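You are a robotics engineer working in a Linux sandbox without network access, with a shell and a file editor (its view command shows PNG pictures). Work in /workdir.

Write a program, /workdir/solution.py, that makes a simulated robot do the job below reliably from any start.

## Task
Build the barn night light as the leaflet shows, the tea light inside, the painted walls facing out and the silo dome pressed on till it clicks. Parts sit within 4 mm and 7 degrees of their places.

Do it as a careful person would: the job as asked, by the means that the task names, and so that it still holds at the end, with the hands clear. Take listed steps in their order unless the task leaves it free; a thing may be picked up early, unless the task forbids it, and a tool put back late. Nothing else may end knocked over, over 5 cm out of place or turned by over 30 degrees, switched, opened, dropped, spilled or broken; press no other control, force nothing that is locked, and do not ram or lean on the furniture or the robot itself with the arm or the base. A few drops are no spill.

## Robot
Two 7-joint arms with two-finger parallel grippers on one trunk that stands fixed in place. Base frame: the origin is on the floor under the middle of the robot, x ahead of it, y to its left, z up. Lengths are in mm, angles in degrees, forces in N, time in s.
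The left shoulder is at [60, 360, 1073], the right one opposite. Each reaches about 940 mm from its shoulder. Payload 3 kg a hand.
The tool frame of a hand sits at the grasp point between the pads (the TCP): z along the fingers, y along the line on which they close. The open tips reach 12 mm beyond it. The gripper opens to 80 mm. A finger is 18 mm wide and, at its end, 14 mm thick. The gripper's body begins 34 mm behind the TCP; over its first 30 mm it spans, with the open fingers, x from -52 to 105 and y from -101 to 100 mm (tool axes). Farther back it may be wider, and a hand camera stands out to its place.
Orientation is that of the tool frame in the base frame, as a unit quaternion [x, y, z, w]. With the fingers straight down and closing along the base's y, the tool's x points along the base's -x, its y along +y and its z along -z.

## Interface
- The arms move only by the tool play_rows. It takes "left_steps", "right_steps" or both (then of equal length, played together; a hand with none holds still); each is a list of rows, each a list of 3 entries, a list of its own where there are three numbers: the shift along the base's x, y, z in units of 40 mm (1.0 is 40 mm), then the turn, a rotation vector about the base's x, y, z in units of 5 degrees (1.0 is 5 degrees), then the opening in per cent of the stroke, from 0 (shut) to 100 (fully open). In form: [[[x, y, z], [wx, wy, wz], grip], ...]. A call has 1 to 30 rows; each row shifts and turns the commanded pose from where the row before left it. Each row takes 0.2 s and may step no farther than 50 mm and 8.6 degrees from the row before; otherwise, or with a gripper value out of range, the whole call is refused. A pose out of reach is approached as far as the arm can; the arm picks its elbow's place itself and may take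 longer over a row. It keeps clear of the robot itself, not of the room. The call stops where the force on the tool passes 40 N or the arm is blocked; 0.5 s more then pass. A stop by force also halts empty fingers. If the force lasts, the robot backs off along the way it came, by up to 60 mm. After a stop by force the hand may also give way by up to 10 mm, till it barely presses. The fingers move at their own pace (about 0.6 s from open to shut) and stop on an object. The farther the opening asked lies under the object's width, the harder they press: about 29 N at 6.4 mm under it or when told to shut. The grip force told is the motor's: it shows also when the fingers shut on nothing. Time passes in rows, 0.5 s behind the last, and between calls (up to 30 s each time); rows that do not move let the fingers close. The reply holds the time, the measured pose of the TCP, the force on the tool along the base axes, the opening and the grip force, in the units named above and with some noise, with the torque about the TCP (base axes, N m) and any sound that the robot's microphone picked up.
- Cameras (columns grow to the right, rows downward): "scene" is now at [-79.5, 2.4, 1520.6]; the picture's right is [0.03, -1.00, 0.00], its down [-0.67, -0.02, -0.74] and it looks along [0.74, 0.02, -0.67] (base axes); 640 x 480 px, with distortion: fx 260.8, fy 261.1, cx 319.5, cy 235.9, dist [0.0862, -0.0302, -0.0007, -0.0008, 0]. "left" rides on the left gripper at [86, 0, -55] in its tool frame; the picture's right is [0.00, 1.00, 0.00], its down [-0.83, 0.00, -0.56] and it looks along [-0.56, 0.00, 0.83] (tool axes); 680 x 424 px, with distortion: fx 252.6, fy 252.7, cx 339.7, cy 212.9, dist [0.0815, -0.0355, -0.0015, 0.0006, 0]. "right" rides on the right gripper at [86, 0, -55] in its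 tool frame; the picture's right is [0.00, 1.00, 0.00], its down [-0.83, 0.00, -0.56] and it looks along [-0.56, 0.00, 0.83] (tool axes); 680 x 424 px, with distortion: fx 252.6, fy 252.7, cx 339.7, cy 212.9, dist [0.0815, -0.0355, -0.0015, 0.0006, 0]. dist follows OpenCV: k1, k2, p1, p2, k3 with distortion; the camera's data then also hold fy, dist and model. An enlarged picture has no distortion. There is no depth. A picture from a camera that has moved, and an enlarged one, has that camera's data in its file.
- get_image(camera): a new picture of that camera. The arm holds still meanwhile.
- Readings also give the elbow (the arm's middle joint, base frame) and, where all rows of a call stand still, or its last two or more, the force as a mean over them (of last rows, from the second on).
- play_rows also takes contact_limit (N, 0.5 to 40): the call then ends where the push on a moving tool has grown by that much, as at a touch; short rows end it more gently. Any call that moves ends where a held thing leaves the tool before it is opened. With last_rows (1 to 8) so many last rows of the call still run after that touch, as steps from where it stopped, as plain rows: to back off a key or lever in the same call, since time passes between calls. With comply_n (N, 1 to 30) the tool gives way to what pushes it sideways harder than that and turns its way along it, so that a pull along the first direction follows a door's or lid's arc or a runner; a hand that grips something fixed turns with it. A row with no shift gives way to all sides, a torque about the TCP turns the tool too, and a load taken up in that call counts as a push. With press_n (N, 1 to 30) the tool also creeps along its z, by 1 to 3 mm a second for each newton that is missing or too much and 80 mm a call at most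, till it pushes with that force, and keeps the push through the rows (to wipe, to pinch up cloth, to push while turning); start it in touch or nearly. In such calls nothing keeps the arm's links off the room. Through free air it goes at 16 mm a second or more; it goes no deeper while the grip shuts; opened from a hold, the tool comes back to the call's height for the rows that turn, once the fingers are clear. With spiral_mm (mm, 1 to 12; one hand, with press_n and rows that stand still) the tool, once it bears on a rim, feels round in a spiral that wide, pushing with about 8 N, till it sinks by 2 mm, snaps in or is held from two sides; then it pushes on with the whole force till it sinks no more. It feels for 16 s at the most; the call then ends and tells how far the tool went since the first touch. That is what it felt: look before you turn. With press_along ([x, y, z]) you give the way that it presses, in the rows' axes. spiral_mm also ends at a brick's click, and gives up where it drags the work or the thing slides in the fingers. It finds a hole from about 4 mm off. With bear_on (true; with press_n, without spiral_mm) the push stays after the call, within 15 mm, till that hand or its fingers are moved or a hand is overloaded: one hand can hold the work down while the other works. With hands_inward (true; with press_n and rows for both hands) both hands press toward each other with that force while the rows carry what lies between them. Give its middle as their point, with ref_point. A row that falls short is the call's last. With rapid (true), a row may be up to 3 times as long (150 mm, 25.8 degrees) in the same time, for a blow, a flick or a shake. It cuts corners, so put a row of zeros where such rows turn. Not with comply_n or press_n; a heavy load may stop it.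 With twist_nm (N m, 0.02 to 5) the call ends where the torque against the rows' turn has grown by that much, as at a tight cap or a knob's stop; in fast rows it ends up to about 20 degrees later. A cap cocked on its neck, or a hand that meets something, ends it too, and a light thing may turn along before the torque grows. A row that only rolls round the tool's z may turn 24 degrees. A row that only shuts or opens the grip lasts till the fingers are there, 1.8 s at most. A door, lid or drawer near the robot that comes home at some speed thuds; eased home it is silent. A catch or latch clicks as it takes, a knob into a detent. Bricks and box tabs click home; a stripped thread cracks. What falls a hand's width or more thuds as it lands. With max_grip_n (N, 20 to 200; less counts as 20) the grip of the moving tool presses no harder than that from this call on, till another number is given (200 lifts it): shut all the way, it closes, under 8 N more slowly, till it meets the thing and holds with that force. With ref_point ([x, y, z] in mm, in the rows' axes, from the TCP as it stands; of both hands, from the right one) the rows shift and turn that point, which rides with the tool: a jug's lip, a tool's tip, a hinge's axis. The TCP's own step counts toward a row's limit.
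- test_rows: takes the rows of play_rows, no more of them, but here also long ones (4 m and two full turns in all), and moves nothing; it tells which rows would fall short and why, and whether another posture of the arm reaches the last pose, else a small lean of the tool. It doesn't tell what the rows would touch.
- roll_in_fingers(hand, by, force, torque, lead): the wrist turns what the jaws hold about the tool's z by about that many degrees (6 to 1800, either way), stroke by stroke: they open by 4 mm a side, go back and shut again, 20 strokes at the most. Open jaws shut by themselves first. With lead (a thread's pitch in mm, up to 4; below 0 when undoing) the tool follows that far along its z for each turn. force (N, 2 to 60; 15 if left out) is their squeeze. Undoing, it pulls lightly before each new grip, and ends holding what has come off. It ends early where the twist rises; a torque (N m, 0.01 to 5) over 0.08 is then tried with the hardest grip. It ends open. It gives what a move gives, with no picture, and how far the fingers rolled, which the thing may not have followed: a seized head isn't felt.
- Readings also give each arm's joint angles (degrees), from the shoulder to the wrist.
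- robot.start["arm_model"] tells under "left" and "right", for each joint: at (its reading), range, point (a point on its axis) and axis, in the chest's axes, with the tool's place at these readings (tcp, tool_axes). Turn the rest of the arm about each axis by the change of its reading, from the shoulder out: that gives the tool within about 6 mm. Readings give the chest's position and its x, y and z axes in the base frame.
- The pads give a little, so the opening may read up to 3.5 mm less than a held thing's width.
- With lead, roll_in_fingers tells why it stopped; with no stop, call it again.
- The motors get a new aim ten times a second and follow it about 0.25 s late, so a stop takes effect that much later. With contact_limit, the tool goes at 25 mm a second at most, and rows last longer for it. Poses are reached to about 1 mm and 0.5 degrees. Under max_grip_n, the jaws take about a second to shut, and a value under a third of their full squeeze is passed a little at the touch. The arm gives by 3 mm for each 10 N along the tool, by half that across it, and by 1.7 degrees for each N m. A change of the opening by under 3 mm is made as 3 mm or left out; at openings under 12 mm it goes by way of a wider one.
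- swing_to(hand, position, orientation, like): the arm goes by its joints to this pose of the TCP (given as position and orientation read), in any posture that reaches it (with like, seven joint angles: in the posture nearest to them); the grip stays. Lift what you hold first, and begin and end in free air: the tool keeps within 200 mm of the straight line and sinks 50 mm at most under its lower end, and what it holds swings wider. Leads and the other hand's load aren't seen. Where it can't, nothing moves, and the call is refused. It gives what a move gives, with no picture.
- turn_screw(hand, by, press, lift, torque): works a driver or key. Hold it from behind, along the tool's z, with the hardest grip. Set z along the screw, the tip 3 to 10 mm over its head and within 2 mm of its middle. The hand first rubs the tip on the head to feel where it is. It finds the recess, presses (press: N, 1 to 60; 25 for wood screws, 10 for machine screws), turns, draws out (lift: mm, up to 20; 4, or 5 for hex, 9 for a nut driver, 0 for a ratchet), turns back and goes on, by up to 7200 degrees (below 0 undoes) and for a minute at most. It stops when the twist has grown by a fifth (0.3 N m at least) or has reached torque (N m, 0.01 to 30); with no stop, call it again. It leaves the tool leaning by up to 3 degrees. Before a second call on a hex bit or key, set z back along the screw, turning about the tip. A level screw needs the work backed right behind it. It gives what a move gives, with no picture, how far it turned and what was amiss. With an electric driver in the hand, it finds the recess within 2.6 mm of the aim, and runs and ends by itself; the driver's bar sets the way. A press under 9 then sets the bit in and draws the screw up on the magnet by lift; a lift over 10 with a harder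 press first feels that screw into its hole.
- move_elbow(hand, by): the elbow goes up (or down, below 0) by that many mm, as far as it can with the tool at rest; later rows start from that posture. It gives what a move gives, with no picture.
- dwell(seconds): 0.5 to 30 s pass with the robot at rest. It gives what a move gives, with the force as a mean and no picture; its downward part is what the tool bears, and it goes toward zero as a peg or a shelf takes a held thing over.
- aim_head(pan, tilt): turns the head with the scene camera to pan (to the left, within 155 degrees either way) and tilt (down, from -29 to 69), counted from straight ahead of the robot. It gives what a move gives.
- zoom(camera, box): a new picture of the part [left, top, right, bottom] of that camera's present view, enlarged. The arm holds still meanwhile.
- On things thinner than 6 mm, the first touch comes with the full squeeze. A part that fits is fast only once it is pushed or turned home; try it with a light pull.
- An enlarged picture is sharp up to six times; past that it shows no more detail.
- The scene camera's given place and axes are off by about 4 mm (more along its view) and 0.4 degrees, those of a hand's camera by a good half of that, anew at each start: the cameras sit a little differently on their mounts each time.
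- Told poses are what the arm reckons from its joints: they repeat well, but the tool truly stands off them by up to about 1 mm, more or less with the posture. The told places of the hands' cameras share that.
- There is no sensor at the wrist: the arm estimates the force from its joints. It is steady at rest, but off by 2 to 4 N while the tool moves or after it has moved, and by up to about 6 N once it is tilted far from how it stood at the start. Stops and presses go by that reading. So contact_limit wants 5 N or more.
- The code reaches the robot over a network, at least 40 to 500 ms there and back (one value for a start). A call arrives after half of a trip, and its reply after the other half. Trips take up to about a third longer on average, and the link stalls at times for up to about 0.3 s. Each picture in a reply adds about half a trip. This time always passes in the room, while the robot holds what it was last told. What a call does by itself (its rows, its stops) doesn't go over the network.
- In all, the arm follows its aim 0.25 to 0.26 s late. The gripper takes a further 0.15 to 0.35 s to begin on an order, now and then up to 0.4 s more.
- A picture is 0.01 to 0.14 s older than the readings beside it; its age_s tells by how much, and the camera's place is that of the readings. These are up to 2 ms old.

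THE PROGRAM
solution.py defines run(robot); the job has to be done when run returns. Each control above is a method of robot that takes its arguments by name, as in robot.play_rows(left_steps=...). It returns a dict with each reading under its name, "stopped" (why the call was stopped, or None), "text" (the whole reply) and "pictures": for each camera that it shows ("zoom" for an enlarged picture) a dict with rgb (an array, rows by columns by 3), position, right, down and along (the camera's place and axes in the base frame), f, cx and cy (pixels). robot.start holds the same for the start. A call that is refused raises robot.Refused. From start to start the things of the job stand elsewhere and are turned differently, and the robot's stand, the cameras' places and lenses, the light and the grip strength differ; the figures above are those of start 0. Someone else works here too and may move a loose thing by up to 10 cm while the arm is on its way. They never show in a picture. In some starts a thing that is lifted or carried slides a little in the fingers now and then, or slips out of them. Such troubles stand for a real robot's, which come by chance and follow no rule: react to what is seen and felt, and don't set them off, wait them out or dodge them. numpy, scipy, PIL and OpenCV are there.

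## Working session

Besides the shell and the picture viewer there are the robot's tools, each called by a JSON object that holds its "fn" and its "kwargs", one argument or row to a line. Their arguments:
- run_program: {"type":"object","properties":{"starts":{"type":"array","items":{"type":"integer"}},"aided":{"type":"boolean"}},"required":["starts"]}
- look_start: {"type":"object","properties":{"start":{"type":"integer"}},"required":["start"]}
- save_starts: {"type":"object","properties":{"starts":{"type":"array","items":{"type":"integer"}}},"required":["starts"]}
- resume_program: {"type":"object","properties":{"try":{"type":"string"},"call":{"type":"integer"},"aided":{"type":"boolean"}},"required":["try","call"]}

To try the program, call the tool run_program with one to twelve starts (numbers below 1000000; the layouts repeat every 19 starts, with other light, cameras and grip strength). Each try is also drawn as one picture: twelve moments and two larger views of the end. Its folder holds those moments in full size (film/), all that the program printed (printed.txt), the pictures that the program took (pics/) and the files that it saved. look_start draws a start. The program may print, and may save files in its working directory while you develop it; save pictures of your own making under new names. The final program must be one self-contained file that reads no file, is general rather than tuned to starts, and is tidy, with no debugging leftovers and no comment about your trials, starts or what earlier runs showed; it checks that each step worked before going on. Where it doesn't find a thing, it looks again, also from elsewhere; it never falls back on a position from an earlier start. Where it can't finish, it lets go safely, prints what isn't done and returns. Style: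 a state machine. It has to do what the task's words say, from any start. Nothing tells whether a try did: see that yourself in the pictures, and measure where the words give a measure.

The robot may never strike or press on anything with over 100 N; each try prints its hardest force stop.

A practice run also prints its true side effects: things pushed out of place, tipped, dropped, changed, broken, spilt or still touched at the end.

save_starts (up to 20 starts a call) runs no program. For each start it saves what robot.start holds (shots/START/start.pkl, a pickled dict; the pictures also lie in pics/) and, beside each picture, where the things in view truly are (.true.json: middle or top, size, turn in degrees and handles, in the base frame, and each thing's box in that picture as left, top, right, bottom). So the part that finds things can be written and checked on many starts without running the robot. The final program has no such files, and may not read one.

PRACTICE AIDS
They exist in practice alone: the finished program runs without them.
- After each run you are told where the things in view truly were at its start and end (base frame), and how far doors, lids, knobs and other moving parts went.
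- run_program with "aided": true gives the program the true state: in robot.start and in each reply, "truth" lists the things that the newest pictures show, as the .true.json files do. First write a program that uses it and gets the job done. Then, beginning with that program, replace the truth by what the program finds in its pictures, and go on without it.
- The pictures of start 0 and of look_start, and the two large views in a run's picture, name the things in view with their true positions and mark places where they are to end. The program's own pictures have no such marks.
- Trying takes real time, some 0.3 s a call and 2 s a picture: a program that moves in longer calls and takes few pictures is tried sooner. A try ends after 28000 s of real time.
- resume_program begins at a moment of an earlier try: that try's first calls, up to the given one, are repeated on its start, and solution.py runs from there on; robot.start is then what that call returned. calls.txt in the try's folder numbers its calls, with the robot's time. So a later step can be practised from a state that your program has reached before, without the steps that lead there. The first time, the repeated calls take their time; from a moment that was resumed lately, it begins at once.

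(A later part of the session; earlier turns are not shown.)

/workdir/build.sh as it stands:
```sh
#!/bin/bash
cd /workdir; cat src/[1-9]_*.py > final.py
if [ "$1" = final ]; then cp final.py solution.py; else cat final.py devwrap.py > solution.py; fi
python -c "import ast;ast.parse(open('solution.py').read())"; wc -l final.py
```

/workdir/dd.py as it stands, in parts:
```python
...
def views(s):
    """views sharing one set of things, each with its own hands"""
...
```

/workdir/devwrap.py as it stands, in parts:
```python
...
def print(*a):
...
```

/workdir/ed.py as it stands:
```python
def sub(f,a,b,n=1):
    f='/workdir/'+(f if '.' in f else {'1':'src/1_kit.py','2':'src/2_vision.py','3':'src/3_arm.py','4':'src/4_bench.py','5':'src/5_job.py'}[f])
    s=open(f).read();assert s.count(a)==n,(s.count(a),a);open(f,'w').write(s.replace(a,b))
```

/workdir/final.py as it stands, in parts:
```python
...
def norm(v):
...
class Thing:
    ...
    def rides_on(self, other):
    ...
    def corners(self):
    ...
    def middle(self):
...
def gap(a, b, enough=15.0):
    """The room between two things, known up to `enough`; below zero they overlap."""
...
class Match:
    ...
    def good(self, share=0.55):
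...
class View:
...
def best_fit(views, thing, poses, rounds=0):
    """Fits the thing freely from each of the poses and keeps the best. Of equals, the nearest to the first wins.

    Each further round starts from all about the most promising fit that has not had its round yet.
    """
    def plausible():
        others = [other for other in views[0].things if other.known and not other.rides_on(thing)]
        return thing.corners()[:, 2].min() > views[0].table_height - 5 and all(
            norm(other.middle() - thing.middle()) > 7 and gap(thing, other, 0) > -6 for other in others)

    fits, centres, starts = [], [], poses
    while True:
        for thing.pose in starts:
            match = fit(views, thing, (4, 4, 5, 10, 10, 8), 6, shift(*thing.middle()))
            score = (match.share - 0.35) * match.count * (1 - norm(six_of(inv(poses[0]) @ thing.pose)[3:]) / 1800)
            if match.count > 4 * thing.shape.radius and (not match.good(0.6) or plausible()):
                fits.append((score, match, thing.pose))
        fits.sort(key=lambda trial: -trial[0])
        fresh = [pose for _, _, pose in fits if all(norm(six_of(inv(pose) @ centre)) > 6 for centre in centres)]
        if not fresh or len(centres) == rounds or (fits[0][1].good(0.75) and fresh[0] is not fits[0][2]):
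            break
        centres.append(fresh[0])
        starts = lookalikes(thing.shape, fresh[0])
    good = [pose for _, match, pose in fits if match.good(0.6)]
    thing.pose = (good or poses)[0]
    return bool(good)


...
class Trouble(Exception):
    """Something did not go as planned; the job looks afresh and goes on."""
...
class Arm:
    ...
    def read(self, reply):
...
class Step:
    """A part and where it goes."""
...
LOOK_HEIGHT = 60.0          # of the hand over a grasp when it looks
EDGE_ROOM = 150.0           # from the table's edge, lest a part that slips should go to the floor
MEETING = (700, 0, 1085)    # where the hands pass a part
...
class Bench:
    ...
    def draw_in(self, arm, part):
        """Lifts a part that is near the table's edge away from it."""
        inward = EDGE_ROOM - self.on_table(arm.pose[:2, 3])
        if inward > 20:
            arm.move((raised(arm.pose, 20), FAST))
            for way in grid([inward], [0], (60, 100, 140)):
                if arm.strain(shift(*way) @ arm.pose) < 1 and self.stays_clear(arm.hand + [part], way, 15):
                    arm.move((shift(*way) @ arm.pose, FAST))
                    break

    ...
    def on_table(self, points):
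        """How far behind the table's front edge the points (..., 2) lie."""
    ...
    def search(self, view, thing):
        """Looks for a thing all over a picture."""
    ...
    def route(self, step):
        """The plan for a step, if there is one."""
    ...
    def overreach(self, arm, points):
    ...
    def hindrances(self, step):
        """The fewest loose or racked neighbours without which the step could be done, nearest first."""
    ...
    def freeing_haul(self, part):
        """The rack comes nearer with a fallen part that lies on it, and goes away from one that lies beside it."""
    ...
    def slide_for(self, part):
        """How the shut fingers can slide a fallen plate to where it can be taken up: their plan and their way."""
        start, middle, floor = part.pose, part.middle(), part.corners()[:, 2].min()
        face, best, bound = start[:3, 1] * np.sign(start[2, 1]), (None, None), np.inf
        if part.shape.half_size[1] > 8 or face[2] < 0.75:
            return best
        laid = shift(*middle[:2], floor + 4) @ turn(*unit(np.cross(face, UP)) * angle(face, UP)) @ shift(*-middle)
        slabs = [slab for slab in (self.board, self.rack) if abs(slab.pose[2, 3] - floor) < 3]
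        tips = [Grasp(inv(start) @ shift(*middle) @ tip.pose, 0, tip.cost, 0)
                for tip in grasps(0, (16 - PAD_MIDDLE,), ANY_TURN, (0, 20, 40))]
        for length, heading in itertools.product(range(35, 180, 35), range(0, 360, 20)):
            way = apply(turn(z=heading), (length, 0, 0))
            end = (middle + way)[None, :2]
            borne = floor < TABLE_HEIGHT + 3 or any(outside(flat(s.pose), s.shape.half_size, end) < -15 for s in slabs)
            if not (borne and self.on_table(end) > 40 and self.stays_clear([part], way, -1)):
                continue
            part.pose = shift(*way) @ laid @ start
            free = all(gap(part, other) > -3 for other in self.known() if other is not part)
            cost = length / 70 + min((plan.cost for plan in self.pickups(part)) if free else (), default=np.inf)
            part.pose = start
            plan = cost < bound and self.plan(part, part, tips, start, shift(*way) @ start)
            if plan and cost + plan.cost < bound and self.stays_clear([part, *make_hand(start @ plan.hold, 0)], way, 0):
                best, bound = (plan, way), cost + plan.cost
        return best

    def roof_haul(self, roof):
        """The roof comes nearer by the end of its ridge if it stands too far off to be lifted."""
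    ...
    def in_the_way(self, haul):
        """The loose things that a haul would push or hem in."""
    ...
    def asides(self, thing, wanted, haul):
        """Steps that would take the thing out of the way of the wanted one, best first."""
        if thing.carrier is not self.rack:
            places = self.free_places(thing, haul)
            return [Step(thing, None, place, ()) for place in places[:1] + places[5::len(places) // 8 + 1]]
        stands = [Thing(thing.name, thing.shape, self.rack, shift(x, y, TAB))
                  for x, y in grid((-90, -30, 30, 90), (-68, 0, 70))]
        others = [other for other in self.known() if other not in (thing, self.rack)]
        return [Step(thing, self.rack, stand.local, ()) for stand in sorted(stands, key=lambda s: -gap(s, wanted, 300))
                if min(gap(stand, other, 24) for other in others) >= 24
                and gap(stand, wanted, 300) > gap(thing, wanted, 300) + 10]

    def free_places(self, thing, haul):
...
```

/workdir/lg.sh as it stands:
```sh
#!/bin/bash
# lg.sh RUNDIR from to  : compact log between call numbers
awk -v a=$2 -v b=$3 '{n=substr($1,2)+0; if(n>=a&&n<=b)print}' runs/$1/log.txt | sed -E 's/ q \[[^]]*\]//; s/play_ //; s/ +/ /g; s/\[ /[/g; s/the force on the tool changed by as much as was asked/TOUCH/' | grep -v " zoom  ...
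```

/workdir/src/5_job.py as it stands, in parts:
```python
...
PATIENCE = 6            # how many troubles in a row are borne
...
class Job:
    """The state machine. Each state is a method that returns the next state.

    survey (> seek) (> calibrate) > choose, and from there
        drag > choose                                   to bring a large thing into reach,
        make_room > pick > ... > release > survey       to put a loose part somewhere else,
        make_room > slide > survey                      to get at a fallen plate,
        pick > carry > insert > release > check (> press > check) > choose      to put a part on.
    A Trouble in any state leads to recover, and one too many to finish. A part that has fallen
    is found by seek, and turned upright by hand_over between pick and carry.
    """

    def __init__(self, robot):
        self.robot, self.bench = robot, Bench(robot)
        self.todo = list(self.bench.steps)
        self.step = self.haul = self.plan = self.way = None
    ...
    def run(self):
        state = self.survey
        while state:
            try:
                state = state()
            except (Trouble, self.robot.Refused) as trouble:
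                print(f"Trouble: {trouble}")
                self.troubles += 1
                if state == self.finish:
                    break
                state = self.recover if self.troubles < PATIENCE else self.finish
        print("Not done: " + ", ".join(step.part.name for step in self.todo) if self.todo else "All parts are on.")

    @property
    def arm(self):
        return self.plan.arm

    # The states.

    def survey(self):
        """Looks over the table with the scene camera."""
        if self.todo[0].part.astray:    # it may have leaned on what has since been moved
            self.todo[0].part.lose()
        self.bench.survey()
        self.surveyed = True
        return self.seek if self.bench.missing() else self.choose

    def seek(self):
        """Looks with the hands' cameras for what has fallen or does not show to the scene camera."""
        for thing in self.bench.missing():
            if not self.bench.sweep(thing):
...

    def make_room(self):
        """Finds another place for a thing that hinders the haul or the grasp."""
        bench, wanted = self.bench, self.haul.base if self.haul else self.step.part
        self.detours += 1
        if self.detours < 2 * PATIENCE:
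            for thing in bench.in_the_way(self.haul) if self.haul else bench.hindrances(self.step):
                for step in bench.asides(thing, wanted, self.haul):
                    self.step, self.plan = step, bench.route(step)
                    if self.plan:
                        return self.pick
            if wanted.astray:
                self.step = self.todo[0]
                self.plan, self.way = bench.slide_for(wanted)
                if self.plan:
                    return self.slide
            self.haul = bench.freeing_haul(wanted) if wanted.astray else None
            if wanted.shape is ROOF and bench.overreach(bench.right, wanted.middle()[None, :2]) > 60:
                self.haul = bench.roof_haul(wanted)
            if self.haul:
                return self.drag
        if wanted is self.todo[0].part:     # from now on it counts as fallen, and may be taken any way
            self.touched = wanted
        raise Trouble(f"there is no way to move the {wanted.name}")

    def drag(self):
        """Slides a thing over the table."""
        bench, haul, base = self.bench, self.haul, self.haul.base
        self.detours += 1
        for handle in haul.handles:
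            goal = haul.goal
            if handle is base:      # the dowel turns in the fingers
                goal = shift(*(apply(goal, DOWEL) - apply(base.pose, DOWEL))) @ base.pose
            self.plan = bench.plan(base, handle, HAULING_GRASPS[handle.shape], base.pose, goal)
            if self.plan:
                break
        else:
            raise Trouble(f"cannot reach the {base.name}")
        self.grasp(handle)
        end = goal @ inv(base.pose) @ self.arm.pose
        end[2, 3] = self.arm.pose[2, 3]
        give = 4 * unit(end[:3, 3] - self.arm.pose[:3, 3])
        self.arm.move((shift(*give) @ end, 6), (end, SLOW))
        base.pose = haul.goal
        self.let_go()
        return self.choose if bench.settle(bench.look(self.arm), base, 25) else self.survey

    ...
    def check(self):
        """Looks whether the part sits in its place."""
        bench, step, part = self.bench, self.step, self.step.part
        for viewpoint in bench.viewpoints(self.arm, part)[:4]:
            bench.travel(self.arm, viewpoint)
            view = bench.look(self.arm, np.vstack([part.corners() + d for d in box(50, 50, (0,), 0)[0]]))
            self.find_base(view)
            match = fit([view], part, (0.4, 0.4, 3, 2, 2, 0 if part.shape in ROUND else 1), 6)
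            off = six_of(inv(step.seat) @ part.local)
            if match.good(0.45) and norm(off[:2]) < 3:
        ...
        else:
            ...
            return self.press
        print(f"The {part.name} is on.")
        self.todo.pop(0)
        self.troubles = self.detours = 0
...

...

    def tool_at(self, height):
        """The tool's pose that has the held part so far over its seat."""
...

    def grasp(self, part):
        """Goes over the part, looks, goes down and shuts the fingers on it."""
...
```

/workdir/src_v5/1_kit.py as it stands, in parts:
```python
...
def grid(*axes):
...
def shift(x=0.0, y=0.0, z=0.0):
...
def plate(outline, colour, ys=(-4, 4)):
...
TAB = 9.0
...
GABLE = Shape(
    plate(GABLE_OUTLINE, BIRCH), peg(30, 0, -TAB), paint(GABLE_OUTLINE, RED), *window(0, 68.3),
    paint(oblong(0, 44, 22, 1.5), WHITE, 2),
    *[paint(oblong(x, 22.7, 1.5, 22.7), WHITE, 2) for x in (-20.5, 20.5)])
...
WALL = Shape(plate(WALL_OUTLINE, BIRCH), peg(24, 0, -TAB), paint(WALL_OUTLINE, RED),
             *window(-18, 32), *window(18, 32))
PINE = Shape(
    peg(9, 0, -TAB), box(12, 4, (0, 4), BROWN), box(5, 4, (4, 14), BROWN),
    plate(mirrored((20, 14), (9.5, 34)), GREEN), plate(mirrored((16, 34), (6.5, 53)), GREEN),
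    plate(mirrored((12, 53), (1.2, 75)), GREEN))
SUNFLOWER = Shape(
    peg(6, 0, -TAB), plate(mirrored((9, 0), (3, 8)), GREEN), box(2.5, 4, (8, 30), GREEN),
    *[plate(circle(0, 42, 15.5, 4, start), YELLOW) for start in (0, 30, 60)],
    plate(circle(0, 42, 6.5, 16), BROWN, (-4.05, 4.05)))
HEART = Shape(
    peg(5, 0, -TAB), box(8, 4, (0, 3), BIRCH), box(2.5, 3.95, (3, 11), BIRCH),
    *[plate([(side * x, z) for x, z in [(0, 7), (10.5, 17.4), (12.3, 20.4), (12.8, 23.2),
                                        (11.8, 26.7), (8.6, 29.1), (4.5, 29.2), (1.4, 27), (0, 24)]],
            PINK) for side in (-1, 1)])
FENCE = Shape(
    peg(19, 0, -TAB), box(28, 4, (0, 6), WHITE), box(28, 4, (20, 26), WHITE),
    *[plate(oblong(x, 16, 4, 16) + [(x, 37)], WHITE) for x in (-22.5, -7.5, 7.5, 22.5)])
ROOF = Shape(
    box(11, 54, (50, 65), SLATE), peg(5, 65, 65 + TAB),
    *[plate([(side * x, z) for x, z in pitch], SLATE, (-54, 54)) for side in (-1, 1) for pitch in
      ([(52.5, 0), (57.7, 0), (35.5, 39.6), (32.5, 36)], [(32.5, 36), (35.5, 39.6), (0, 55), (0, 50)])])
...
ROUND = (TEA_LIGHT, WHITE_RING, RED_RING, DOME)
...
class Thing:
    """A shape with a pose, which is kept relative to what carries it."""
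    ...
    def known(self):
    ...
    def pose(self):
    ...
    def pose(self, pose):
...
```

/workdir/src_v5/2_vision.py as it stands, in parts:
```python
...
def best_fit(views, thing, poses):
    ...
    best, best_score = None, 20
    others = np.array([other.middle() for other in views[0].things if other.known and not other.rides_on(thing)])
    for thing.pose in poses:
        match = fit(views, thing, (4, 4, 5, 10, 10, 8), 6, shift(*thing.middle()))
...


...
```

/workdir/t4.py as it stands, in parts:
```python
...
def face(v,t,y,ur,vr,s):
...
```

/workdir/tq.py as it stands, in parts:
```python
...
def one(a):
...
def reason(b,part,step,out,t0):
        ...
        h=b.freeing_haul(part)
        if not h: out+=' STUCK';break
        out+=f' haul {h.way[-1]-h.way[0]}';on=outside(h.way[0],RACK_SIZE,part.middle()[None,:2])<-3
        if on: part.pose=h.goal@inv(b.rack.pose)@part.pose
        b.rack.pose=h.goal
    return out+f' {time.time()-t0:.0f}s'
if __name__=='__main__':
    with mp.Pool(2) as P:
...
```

```bash
cd /workdir && export OMP_NUM_THREADS=1; python - <<'E'
from ed import sub
sub('2','''    def plausible():
        others = [other for other in views[0].things if other.known and not other.rides_on(thing)]
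        return thing.corners()[:, 2].min() > views[0].table_height - 5 and all(
            norm(other.middle() - thing.middle()) > 7 and gap(thing, other, 0) > -6 for other in others)

''','''    others = np.array([other.middle() for other in views[0].things if other.known and not other.rides_on(thing)])
''')
sub('2','''            if match.count > 4 * thing.shape.radius and (not match.good(0.6) or plausible()):
''','''            sunk = thing.corners()[:, 2].min() < views[0].table_height - 5
            if match.count > 4 * thing.shape.radius and norm(others - thing.middle()).min() > 7 and not sunk:
''')
E
./build.sh; (python tl.py > data/tl.txt 2>&1 &) ; python cs.py 29_73:395 29_74:288 29_75:278 29_72:757:699,5,860 28_65:193; ./lg.sh 029_start69 346 355 120 | grep -v fit; ./lg.sh 029_start72 750 770 150 | grep -v fit | grep "best\|75[0-7]"
```

```text
2073 final.py
[346 824] r 6 [0.4 1.9 -35.4] -> [663.1, -324.0, 788.8] F [0.7, -3.5, 0.3] o 45.6 g 0.0 
[348 827] r 9 [0. 0. -20.4] 9.0 -> [663.1, -323.9, 768.9] F [0.1, -3.1, 1.9] o 45.6 g 0.1 
[349 828] r 4 [0. -0.1 -4.1] 9.0 -> [663.0, -323.9, 765.0] F [-2.3, -4.8, 4.3] o 45.6 g 0.0 
[350 830] r 2 [0 0 0] -> [663.0, -323.9, 764.9] F [0.1, -3.2, 0.2] o 33.8 g 31.4 
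[351 832] r 6 [0. 0. 14.1] -> [663.0, -324.4, 778.6] F [1.7, -3.0, -2.2] o 33.8 g 31.3 
[352 834] r 4 [0. -0.4 19.8] -> [662.8, -324.2, 798.6] F [0.2, -3.3, 0.4] o 33.8 g 31.3 
[353 836] r 7 [78.4 0.2 60. ] -> [741.0, -324.2, 858.4] F [-2.9, -4.2, -1.4] o 33.8 g 31.0 
[353 836] == carry cupola
[354 838] r 4 [-6.3 -0.31 61.2 ] -> [734.9, -325.4, 919.2] F [0.0, -4.0, 0.2] o 36.9 g 0.0 
[354 838] SLIP cupola tool-frame [274.33 244.97 560.8 ] at [491.0, -302.0, 284.0] tilt 125 yaw 47.0
[355 840] odd {'heard': 'thud, thud'}
[355 840] r 2 [0 0 0] -> [735.1, -325.2, 919.6] F [0.2, -3.5, -0.1] o 0.0 g 24.2 heard: thud, thud
[355 840] PRINT Trouble: INJECT cupola
[355 840] == recover cupola
[751 2154] r 12 [-0.1 0.2 -30. ] 9.0 -> [751.9, -327.9, 759.0] F [0.9, 1.0, 0.6] o 60.5 g 0.1 
[752 2156] r 4 [0.1 0.1 -4. ] 9.0 -> [752.8, -327.7, 755.4] F [0.2, 0.6, -0.2] o 60.5 g 0.1 
[753 2158] r 2 [0 0 0] -> [752.9, -327.8, 755.4] F [0.3, 0.6, -0.4] o 48.1 g 26.8 
[754 2160] r 6 [0.4 0.1 14.2] -> [752.5, -327.8, 769.5] F [-0.1, 1.1, -1.1] o 48.1 g 27.5 
[754 2160] == carry dome
[755 2162] r 10 [-0.3 0. 207.3] -> [752.1, -327.5, 976.4] F [-2.7, 0.1, -0.5] o 48.1 g 27.3 
[756 2166] odd {'heard': 'thud'}
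[756 2166] r 16 [-57.11 337.29 0.1 ] -> [695.5, 9.4, 976.5] F [1.1, 0.9, 0.5] o 52.0 g 0.0 heard: thud
[757 2168] r 2 [0 0 0] -> [695.5, 10.3, 976.7] F [0.7, 1.1, 0.3] o 0.0 g 21.1 
[757 2168] PRINT Trouble: INJECT dome
[757 2168] == recover dome
[770 2195] best#601 dome True 0.84/326 @ [653.33 36.59 776.29] tilt 164 [] off 
```

View /workdir/m.png

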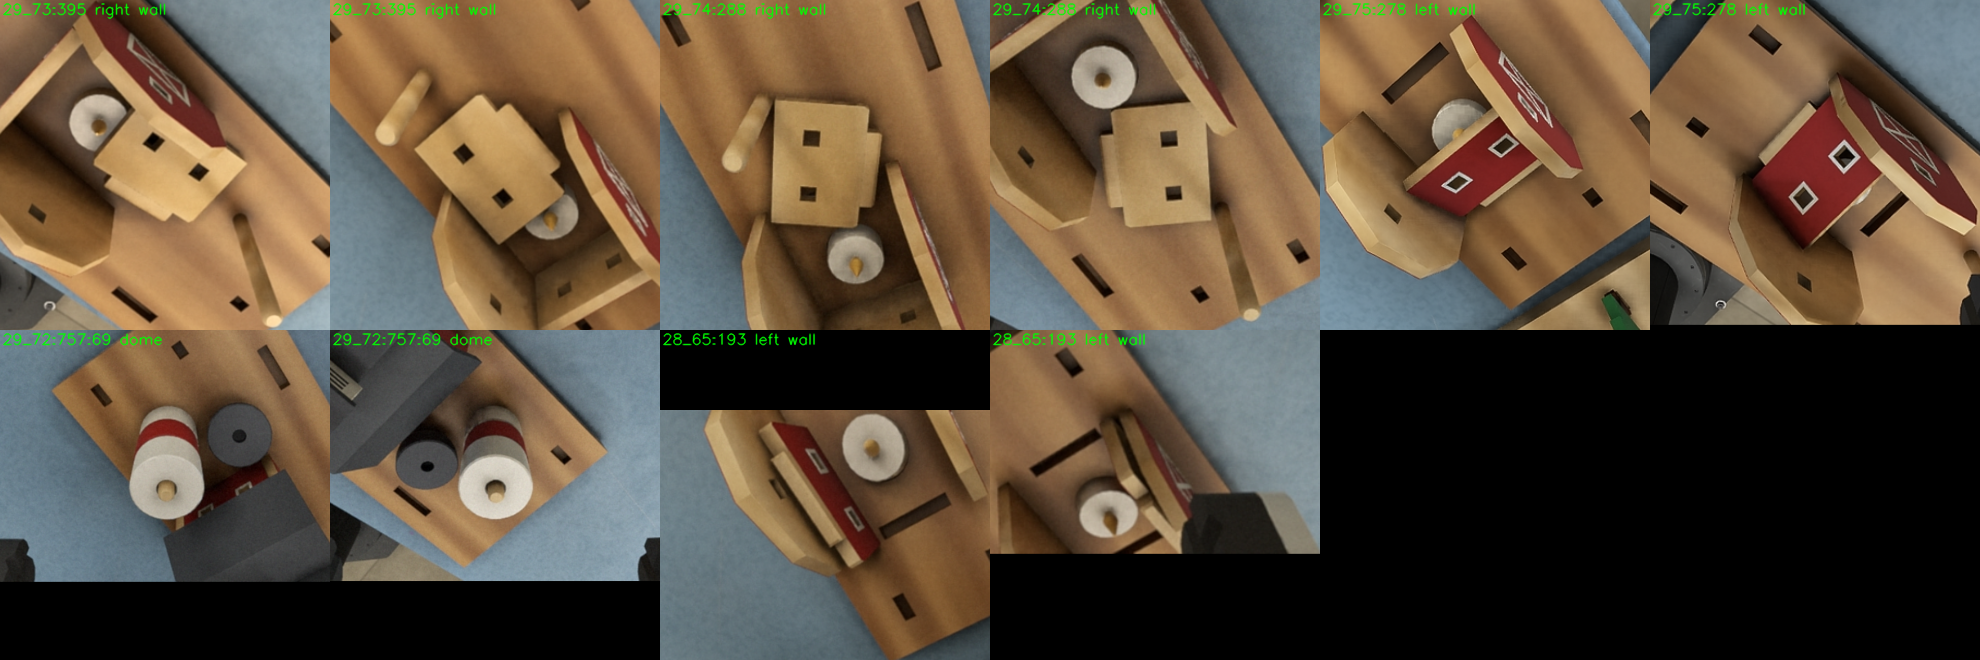

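```bash
cd /workdir && export OMP_NUM_THREADS=1; grep -n "^ROUND" src/1_kit.py; python - <<'E'
from ed import sub
import re
s=open('src/1_kit.py').read();l=re.search(r'^ROUND = .*\n',s,re.M)[0]
sub('1',l,l+'PLATES = (GABLE, WALL, HEART, SUNFLOWER, PINE, FENCE)\n')
sub('4','if part.shape.half_size[1] > 8 or face[2] < 0.75:','if part.shape not in PLATES or face[2] < 0.75:')
sub('4','''        """Lifts a part that is near the table's edge away from it."""
        inward = EDGE_ROOM - self.on_table(arm.pose[:2, 3])
        if inward > 20:
''','''        """Lifts a plate that is near the table's edge away from it."""
        inward = EDGE_ROOM - self.on_table(arm.pose[:2, 3])
        if inward > 25 and part.shape in PLATES:
''')
sub('4',"# from the table's edge, lest a part that slips should go to the floor","# from the table's edge; a plate that falls may tumble this far")
sub('4','''        stands = [Thing(thing.name, thing.shape, self.rack, shift(x, y, TAB))
                  for x, y in grid((-90, -30, 30, 90), (-68, 0, 70))]
        others = [other for other in self.known() if other not in (thing, self.rack)]
        return [Step(thing, self.rack, stand.local, ()) for stand in sorted(stands, key=lambda s: -gap(s, wanted, 300))
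                if min(gap(stand, other, 24) for other in others) >= 24
                and gap(stand, wanted, 300) > gap(thing, wanted, 300) + 10]
''','''        return self.stands(thing, wanted, gap(thing, wanted, 300) + 10)

    def stands(self, plate, shunned, room):
        """Steps that would stand the plate on the rack with that much room to the shunned thing, most room first."""
        stands = [Thing(plate.name, plate.shape, self.rack, shift(x, y, TAB))
                  for x, y in grid((-90, -30, 30, 90), (-68, 0, 70))]
        others = [other for other in self.known() if other not in (plate, self.rack)]
        return [Step(plate, self.rack, stand.local, ()) for stand in sorted(stands, key=lambda s: -gap(s, shunned, 300))
                if min(gap(stand, other, 24) for other in others) >= 24 and gap(stand, shunned, 300) > room]

    def step_to_undo(self, step):
        """The last step done, if taking the latest plates off again would free this step's fallen part."""
        done = [other for other in reversed(self.steps) if other.part.carrier is other.base]
        latest = list(itertools.takewhile(lambda other: other.part.shape in PLATES, done))
        self.ignored = [other.part for other in latest]
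        frees = latest and step.origin.known and (self.route(step.undone) or self.slide_for(step.part)[0])
        self.ignored = []
        return latest[0] if frees else None
''')
sub('3','''    @property
    def goal(self):
        return self.base''','''    @property
    def undone(self):
        """The step that puts a plate back into the rack."""
        step = Step(self.part, self.origin.carrier, self.origin.local)
        step.origin = self.origin
        return step

    @property
    def goal(self):
        return self.base''')
s=open('src/5_job.py').read();a=s.index('    def make_room');b=s.index('    def drag')
sub('5',s[a:b],'''    def make_room(self):
        """Finds another place for a thing that hinders the haul or the grasp."""
        bench, wanted = self.bench, self.haul.base if self.haul else self.step.part
        self.detours += 1
        if self.detours < 2 * PATIENCE:
            for thing in bench.in_the_way(self.haul) if self.haul else bench.hindrances(self.step):
                if self.adopt(bench.asides(thing, wanted, self.haul)):
                    return self.pick
            if wanted.shape is ROOF and bench.overreach(bench.right, wanted.middle()[None, :2]) > 60:
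                self.haul = bench.roof_haul(wanted)
                return self.drag
            if wanted.astray:
                return self.set_free
        if wanted is self.todo[0].part:     # from now on it counts as fallen, and may be taken any way
            self.touched = wanted
        raise Trouble(f"there is no way to move the {wanted.name}")

    def set_free(self):
        """Gets at a fallen part that is hemmed in: slides it, or the rack, or takes built plates off again."""
        bench, step = self.bench, self.todo[0]
        self.step, (self.plan, self.way) = step, bench.slide_for(step.part)
        if self.plan:
            return self.slide
        self.haul = bench.freeing_haul(step.part)
        if self.haul:
            return self.drag
        last = bench.step_to_undo(step)
        if last and self.adopt([last.undone] * (last.part.shape is not GABLE) + bench.stands(last.part, step.origin, 0)):
            self.todo = [step.undone] + [other for other in bench.steps if other in self.todo + [last]]
            return self.pick
        raise Trouble(f"there is no way to get at the {step.part.name}")

''')
sub('5','''    def tool_at(self, height):''','''    def adopt(self, steps):
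        """Takes on the first of the steps for which there is a plan. True if there is one."""
        for step in steps:
            plan = self.bench.route(step)
            if plan:
                self.step, self.plan = step, plan
                return True
        return False

    def tool_at(self, height):''')
sub('5','''        make_room > slide > survey                      to get at a fallen plate,
''','''        make_room > set_free > slide, drag or pick      to get at a part that has fallen,
''')
sub('5','''        print(f"The {part.name} is on.")
''','''        print(f"The {part.name} is on the {step.base.name}.")
''')
sub('5','''        print("Not done: " + ", ".join(step.part.name for step in self.todo) if self.todo else "All parts are on.")
''','''        left = [step.part.name for step in self.bench.steps if step in self.todo]
        print("Not done: " + ", ".join(left) if left else "All parts are on.")
''')
sub('tq.py','''        if not h: out+=' STUCK';break
''','''        if not h:
            last=b.step_to_undo(step)
            s=last and next((s for s in [last.undone]*(last.part.shape is not GABLE)+b.stands(last.part,step.origin,0) if b.route(s)),None)
            if s: out+=f' UNDO {s.part.name} to {s.seat[:2,3]}';s.part.carrier=b.rack;s.part.local=s.seat;step=step.undone;continue
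            out+=f' STUCK {last and last.part.name}';break
''')
E
./build.sh; awk 'length>120{print FILENAME": "FNR}' src/*.py; timeout 560 python tq.py 29_73:395 29_74:288 29_75:278 28_65:193
```

```text
252:ROUND = (TEA_LIGHT, WHITE_RING, RED_RING, DOME)
2111 final.py
src/5_job.py: 122
29_73:395 right wall err 1.2 tilt 90/90 59s | [] (1s) UNDO left wall to [-64.  35.] | [] (1s) UNDO back gable to [-90.   0.] | [] (54s) UNDO front gable to [-90.  70.] ROUTE l w63 @[15 4 23] c0.8 > r w8 @[-30  0 10] c1.7 > l w8 @[0 0 45] c0.0 244s
29_74:288 right wall err 1.3 tilt 90/90 62s | [] (64s) UNDO left wall to [-64.  35.] | [] (54s) UNDO back gable to [-90.   0.] | [] (64s) UNDO front gable to [-90.  70.] ROUTE l w63 @[14 8 23] c5.0 > r w8 @[-30  0 10] c1.7 > l w8 @[0 0 45] c0.0 365s
29_75:278 not found 82s
28_65:193 left wall err 1.0 tilt 180/180 51s | [] (0s) UNDO back gable to [90.  0.] ROUTE r w8 @[-30  0  3] c1.4 > l w8 @[0 0 45] c0.0 80s
```

```bash
cd /workdir; tail -3 data/tl.txt; sed -n 115,128p src/5_job.py; wc -l src/*
```

```text
        self.step, (self.plan, self.way) = step, bench.slide_for(step.part)
        if self.plan:
            return self.slide
        self.haul = bench.freeing_haul(step.part)
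        if self.haul:
            return self.drag
        last = bench.step_to_undo(step)
        if last and self.adopt([last.undone] * (last.part.shape is not GABLE) + bench.stands(last.part, step.origin, 0)):
            self.todo = [step.undone] + [other for other in bench.steps if other in self.todo + [last]]
            return self.pick
        raise Trouble(f"there is no way to get at the {step.part.name}")

    def drag(self):
        """Slides a thing over the table."""
   327 src/1_kit.py
   335 src/2_vision.py
   335 src/3_arm.py
   688 src/4_bench.py
   426 src/5_job.py
  2111 total
```

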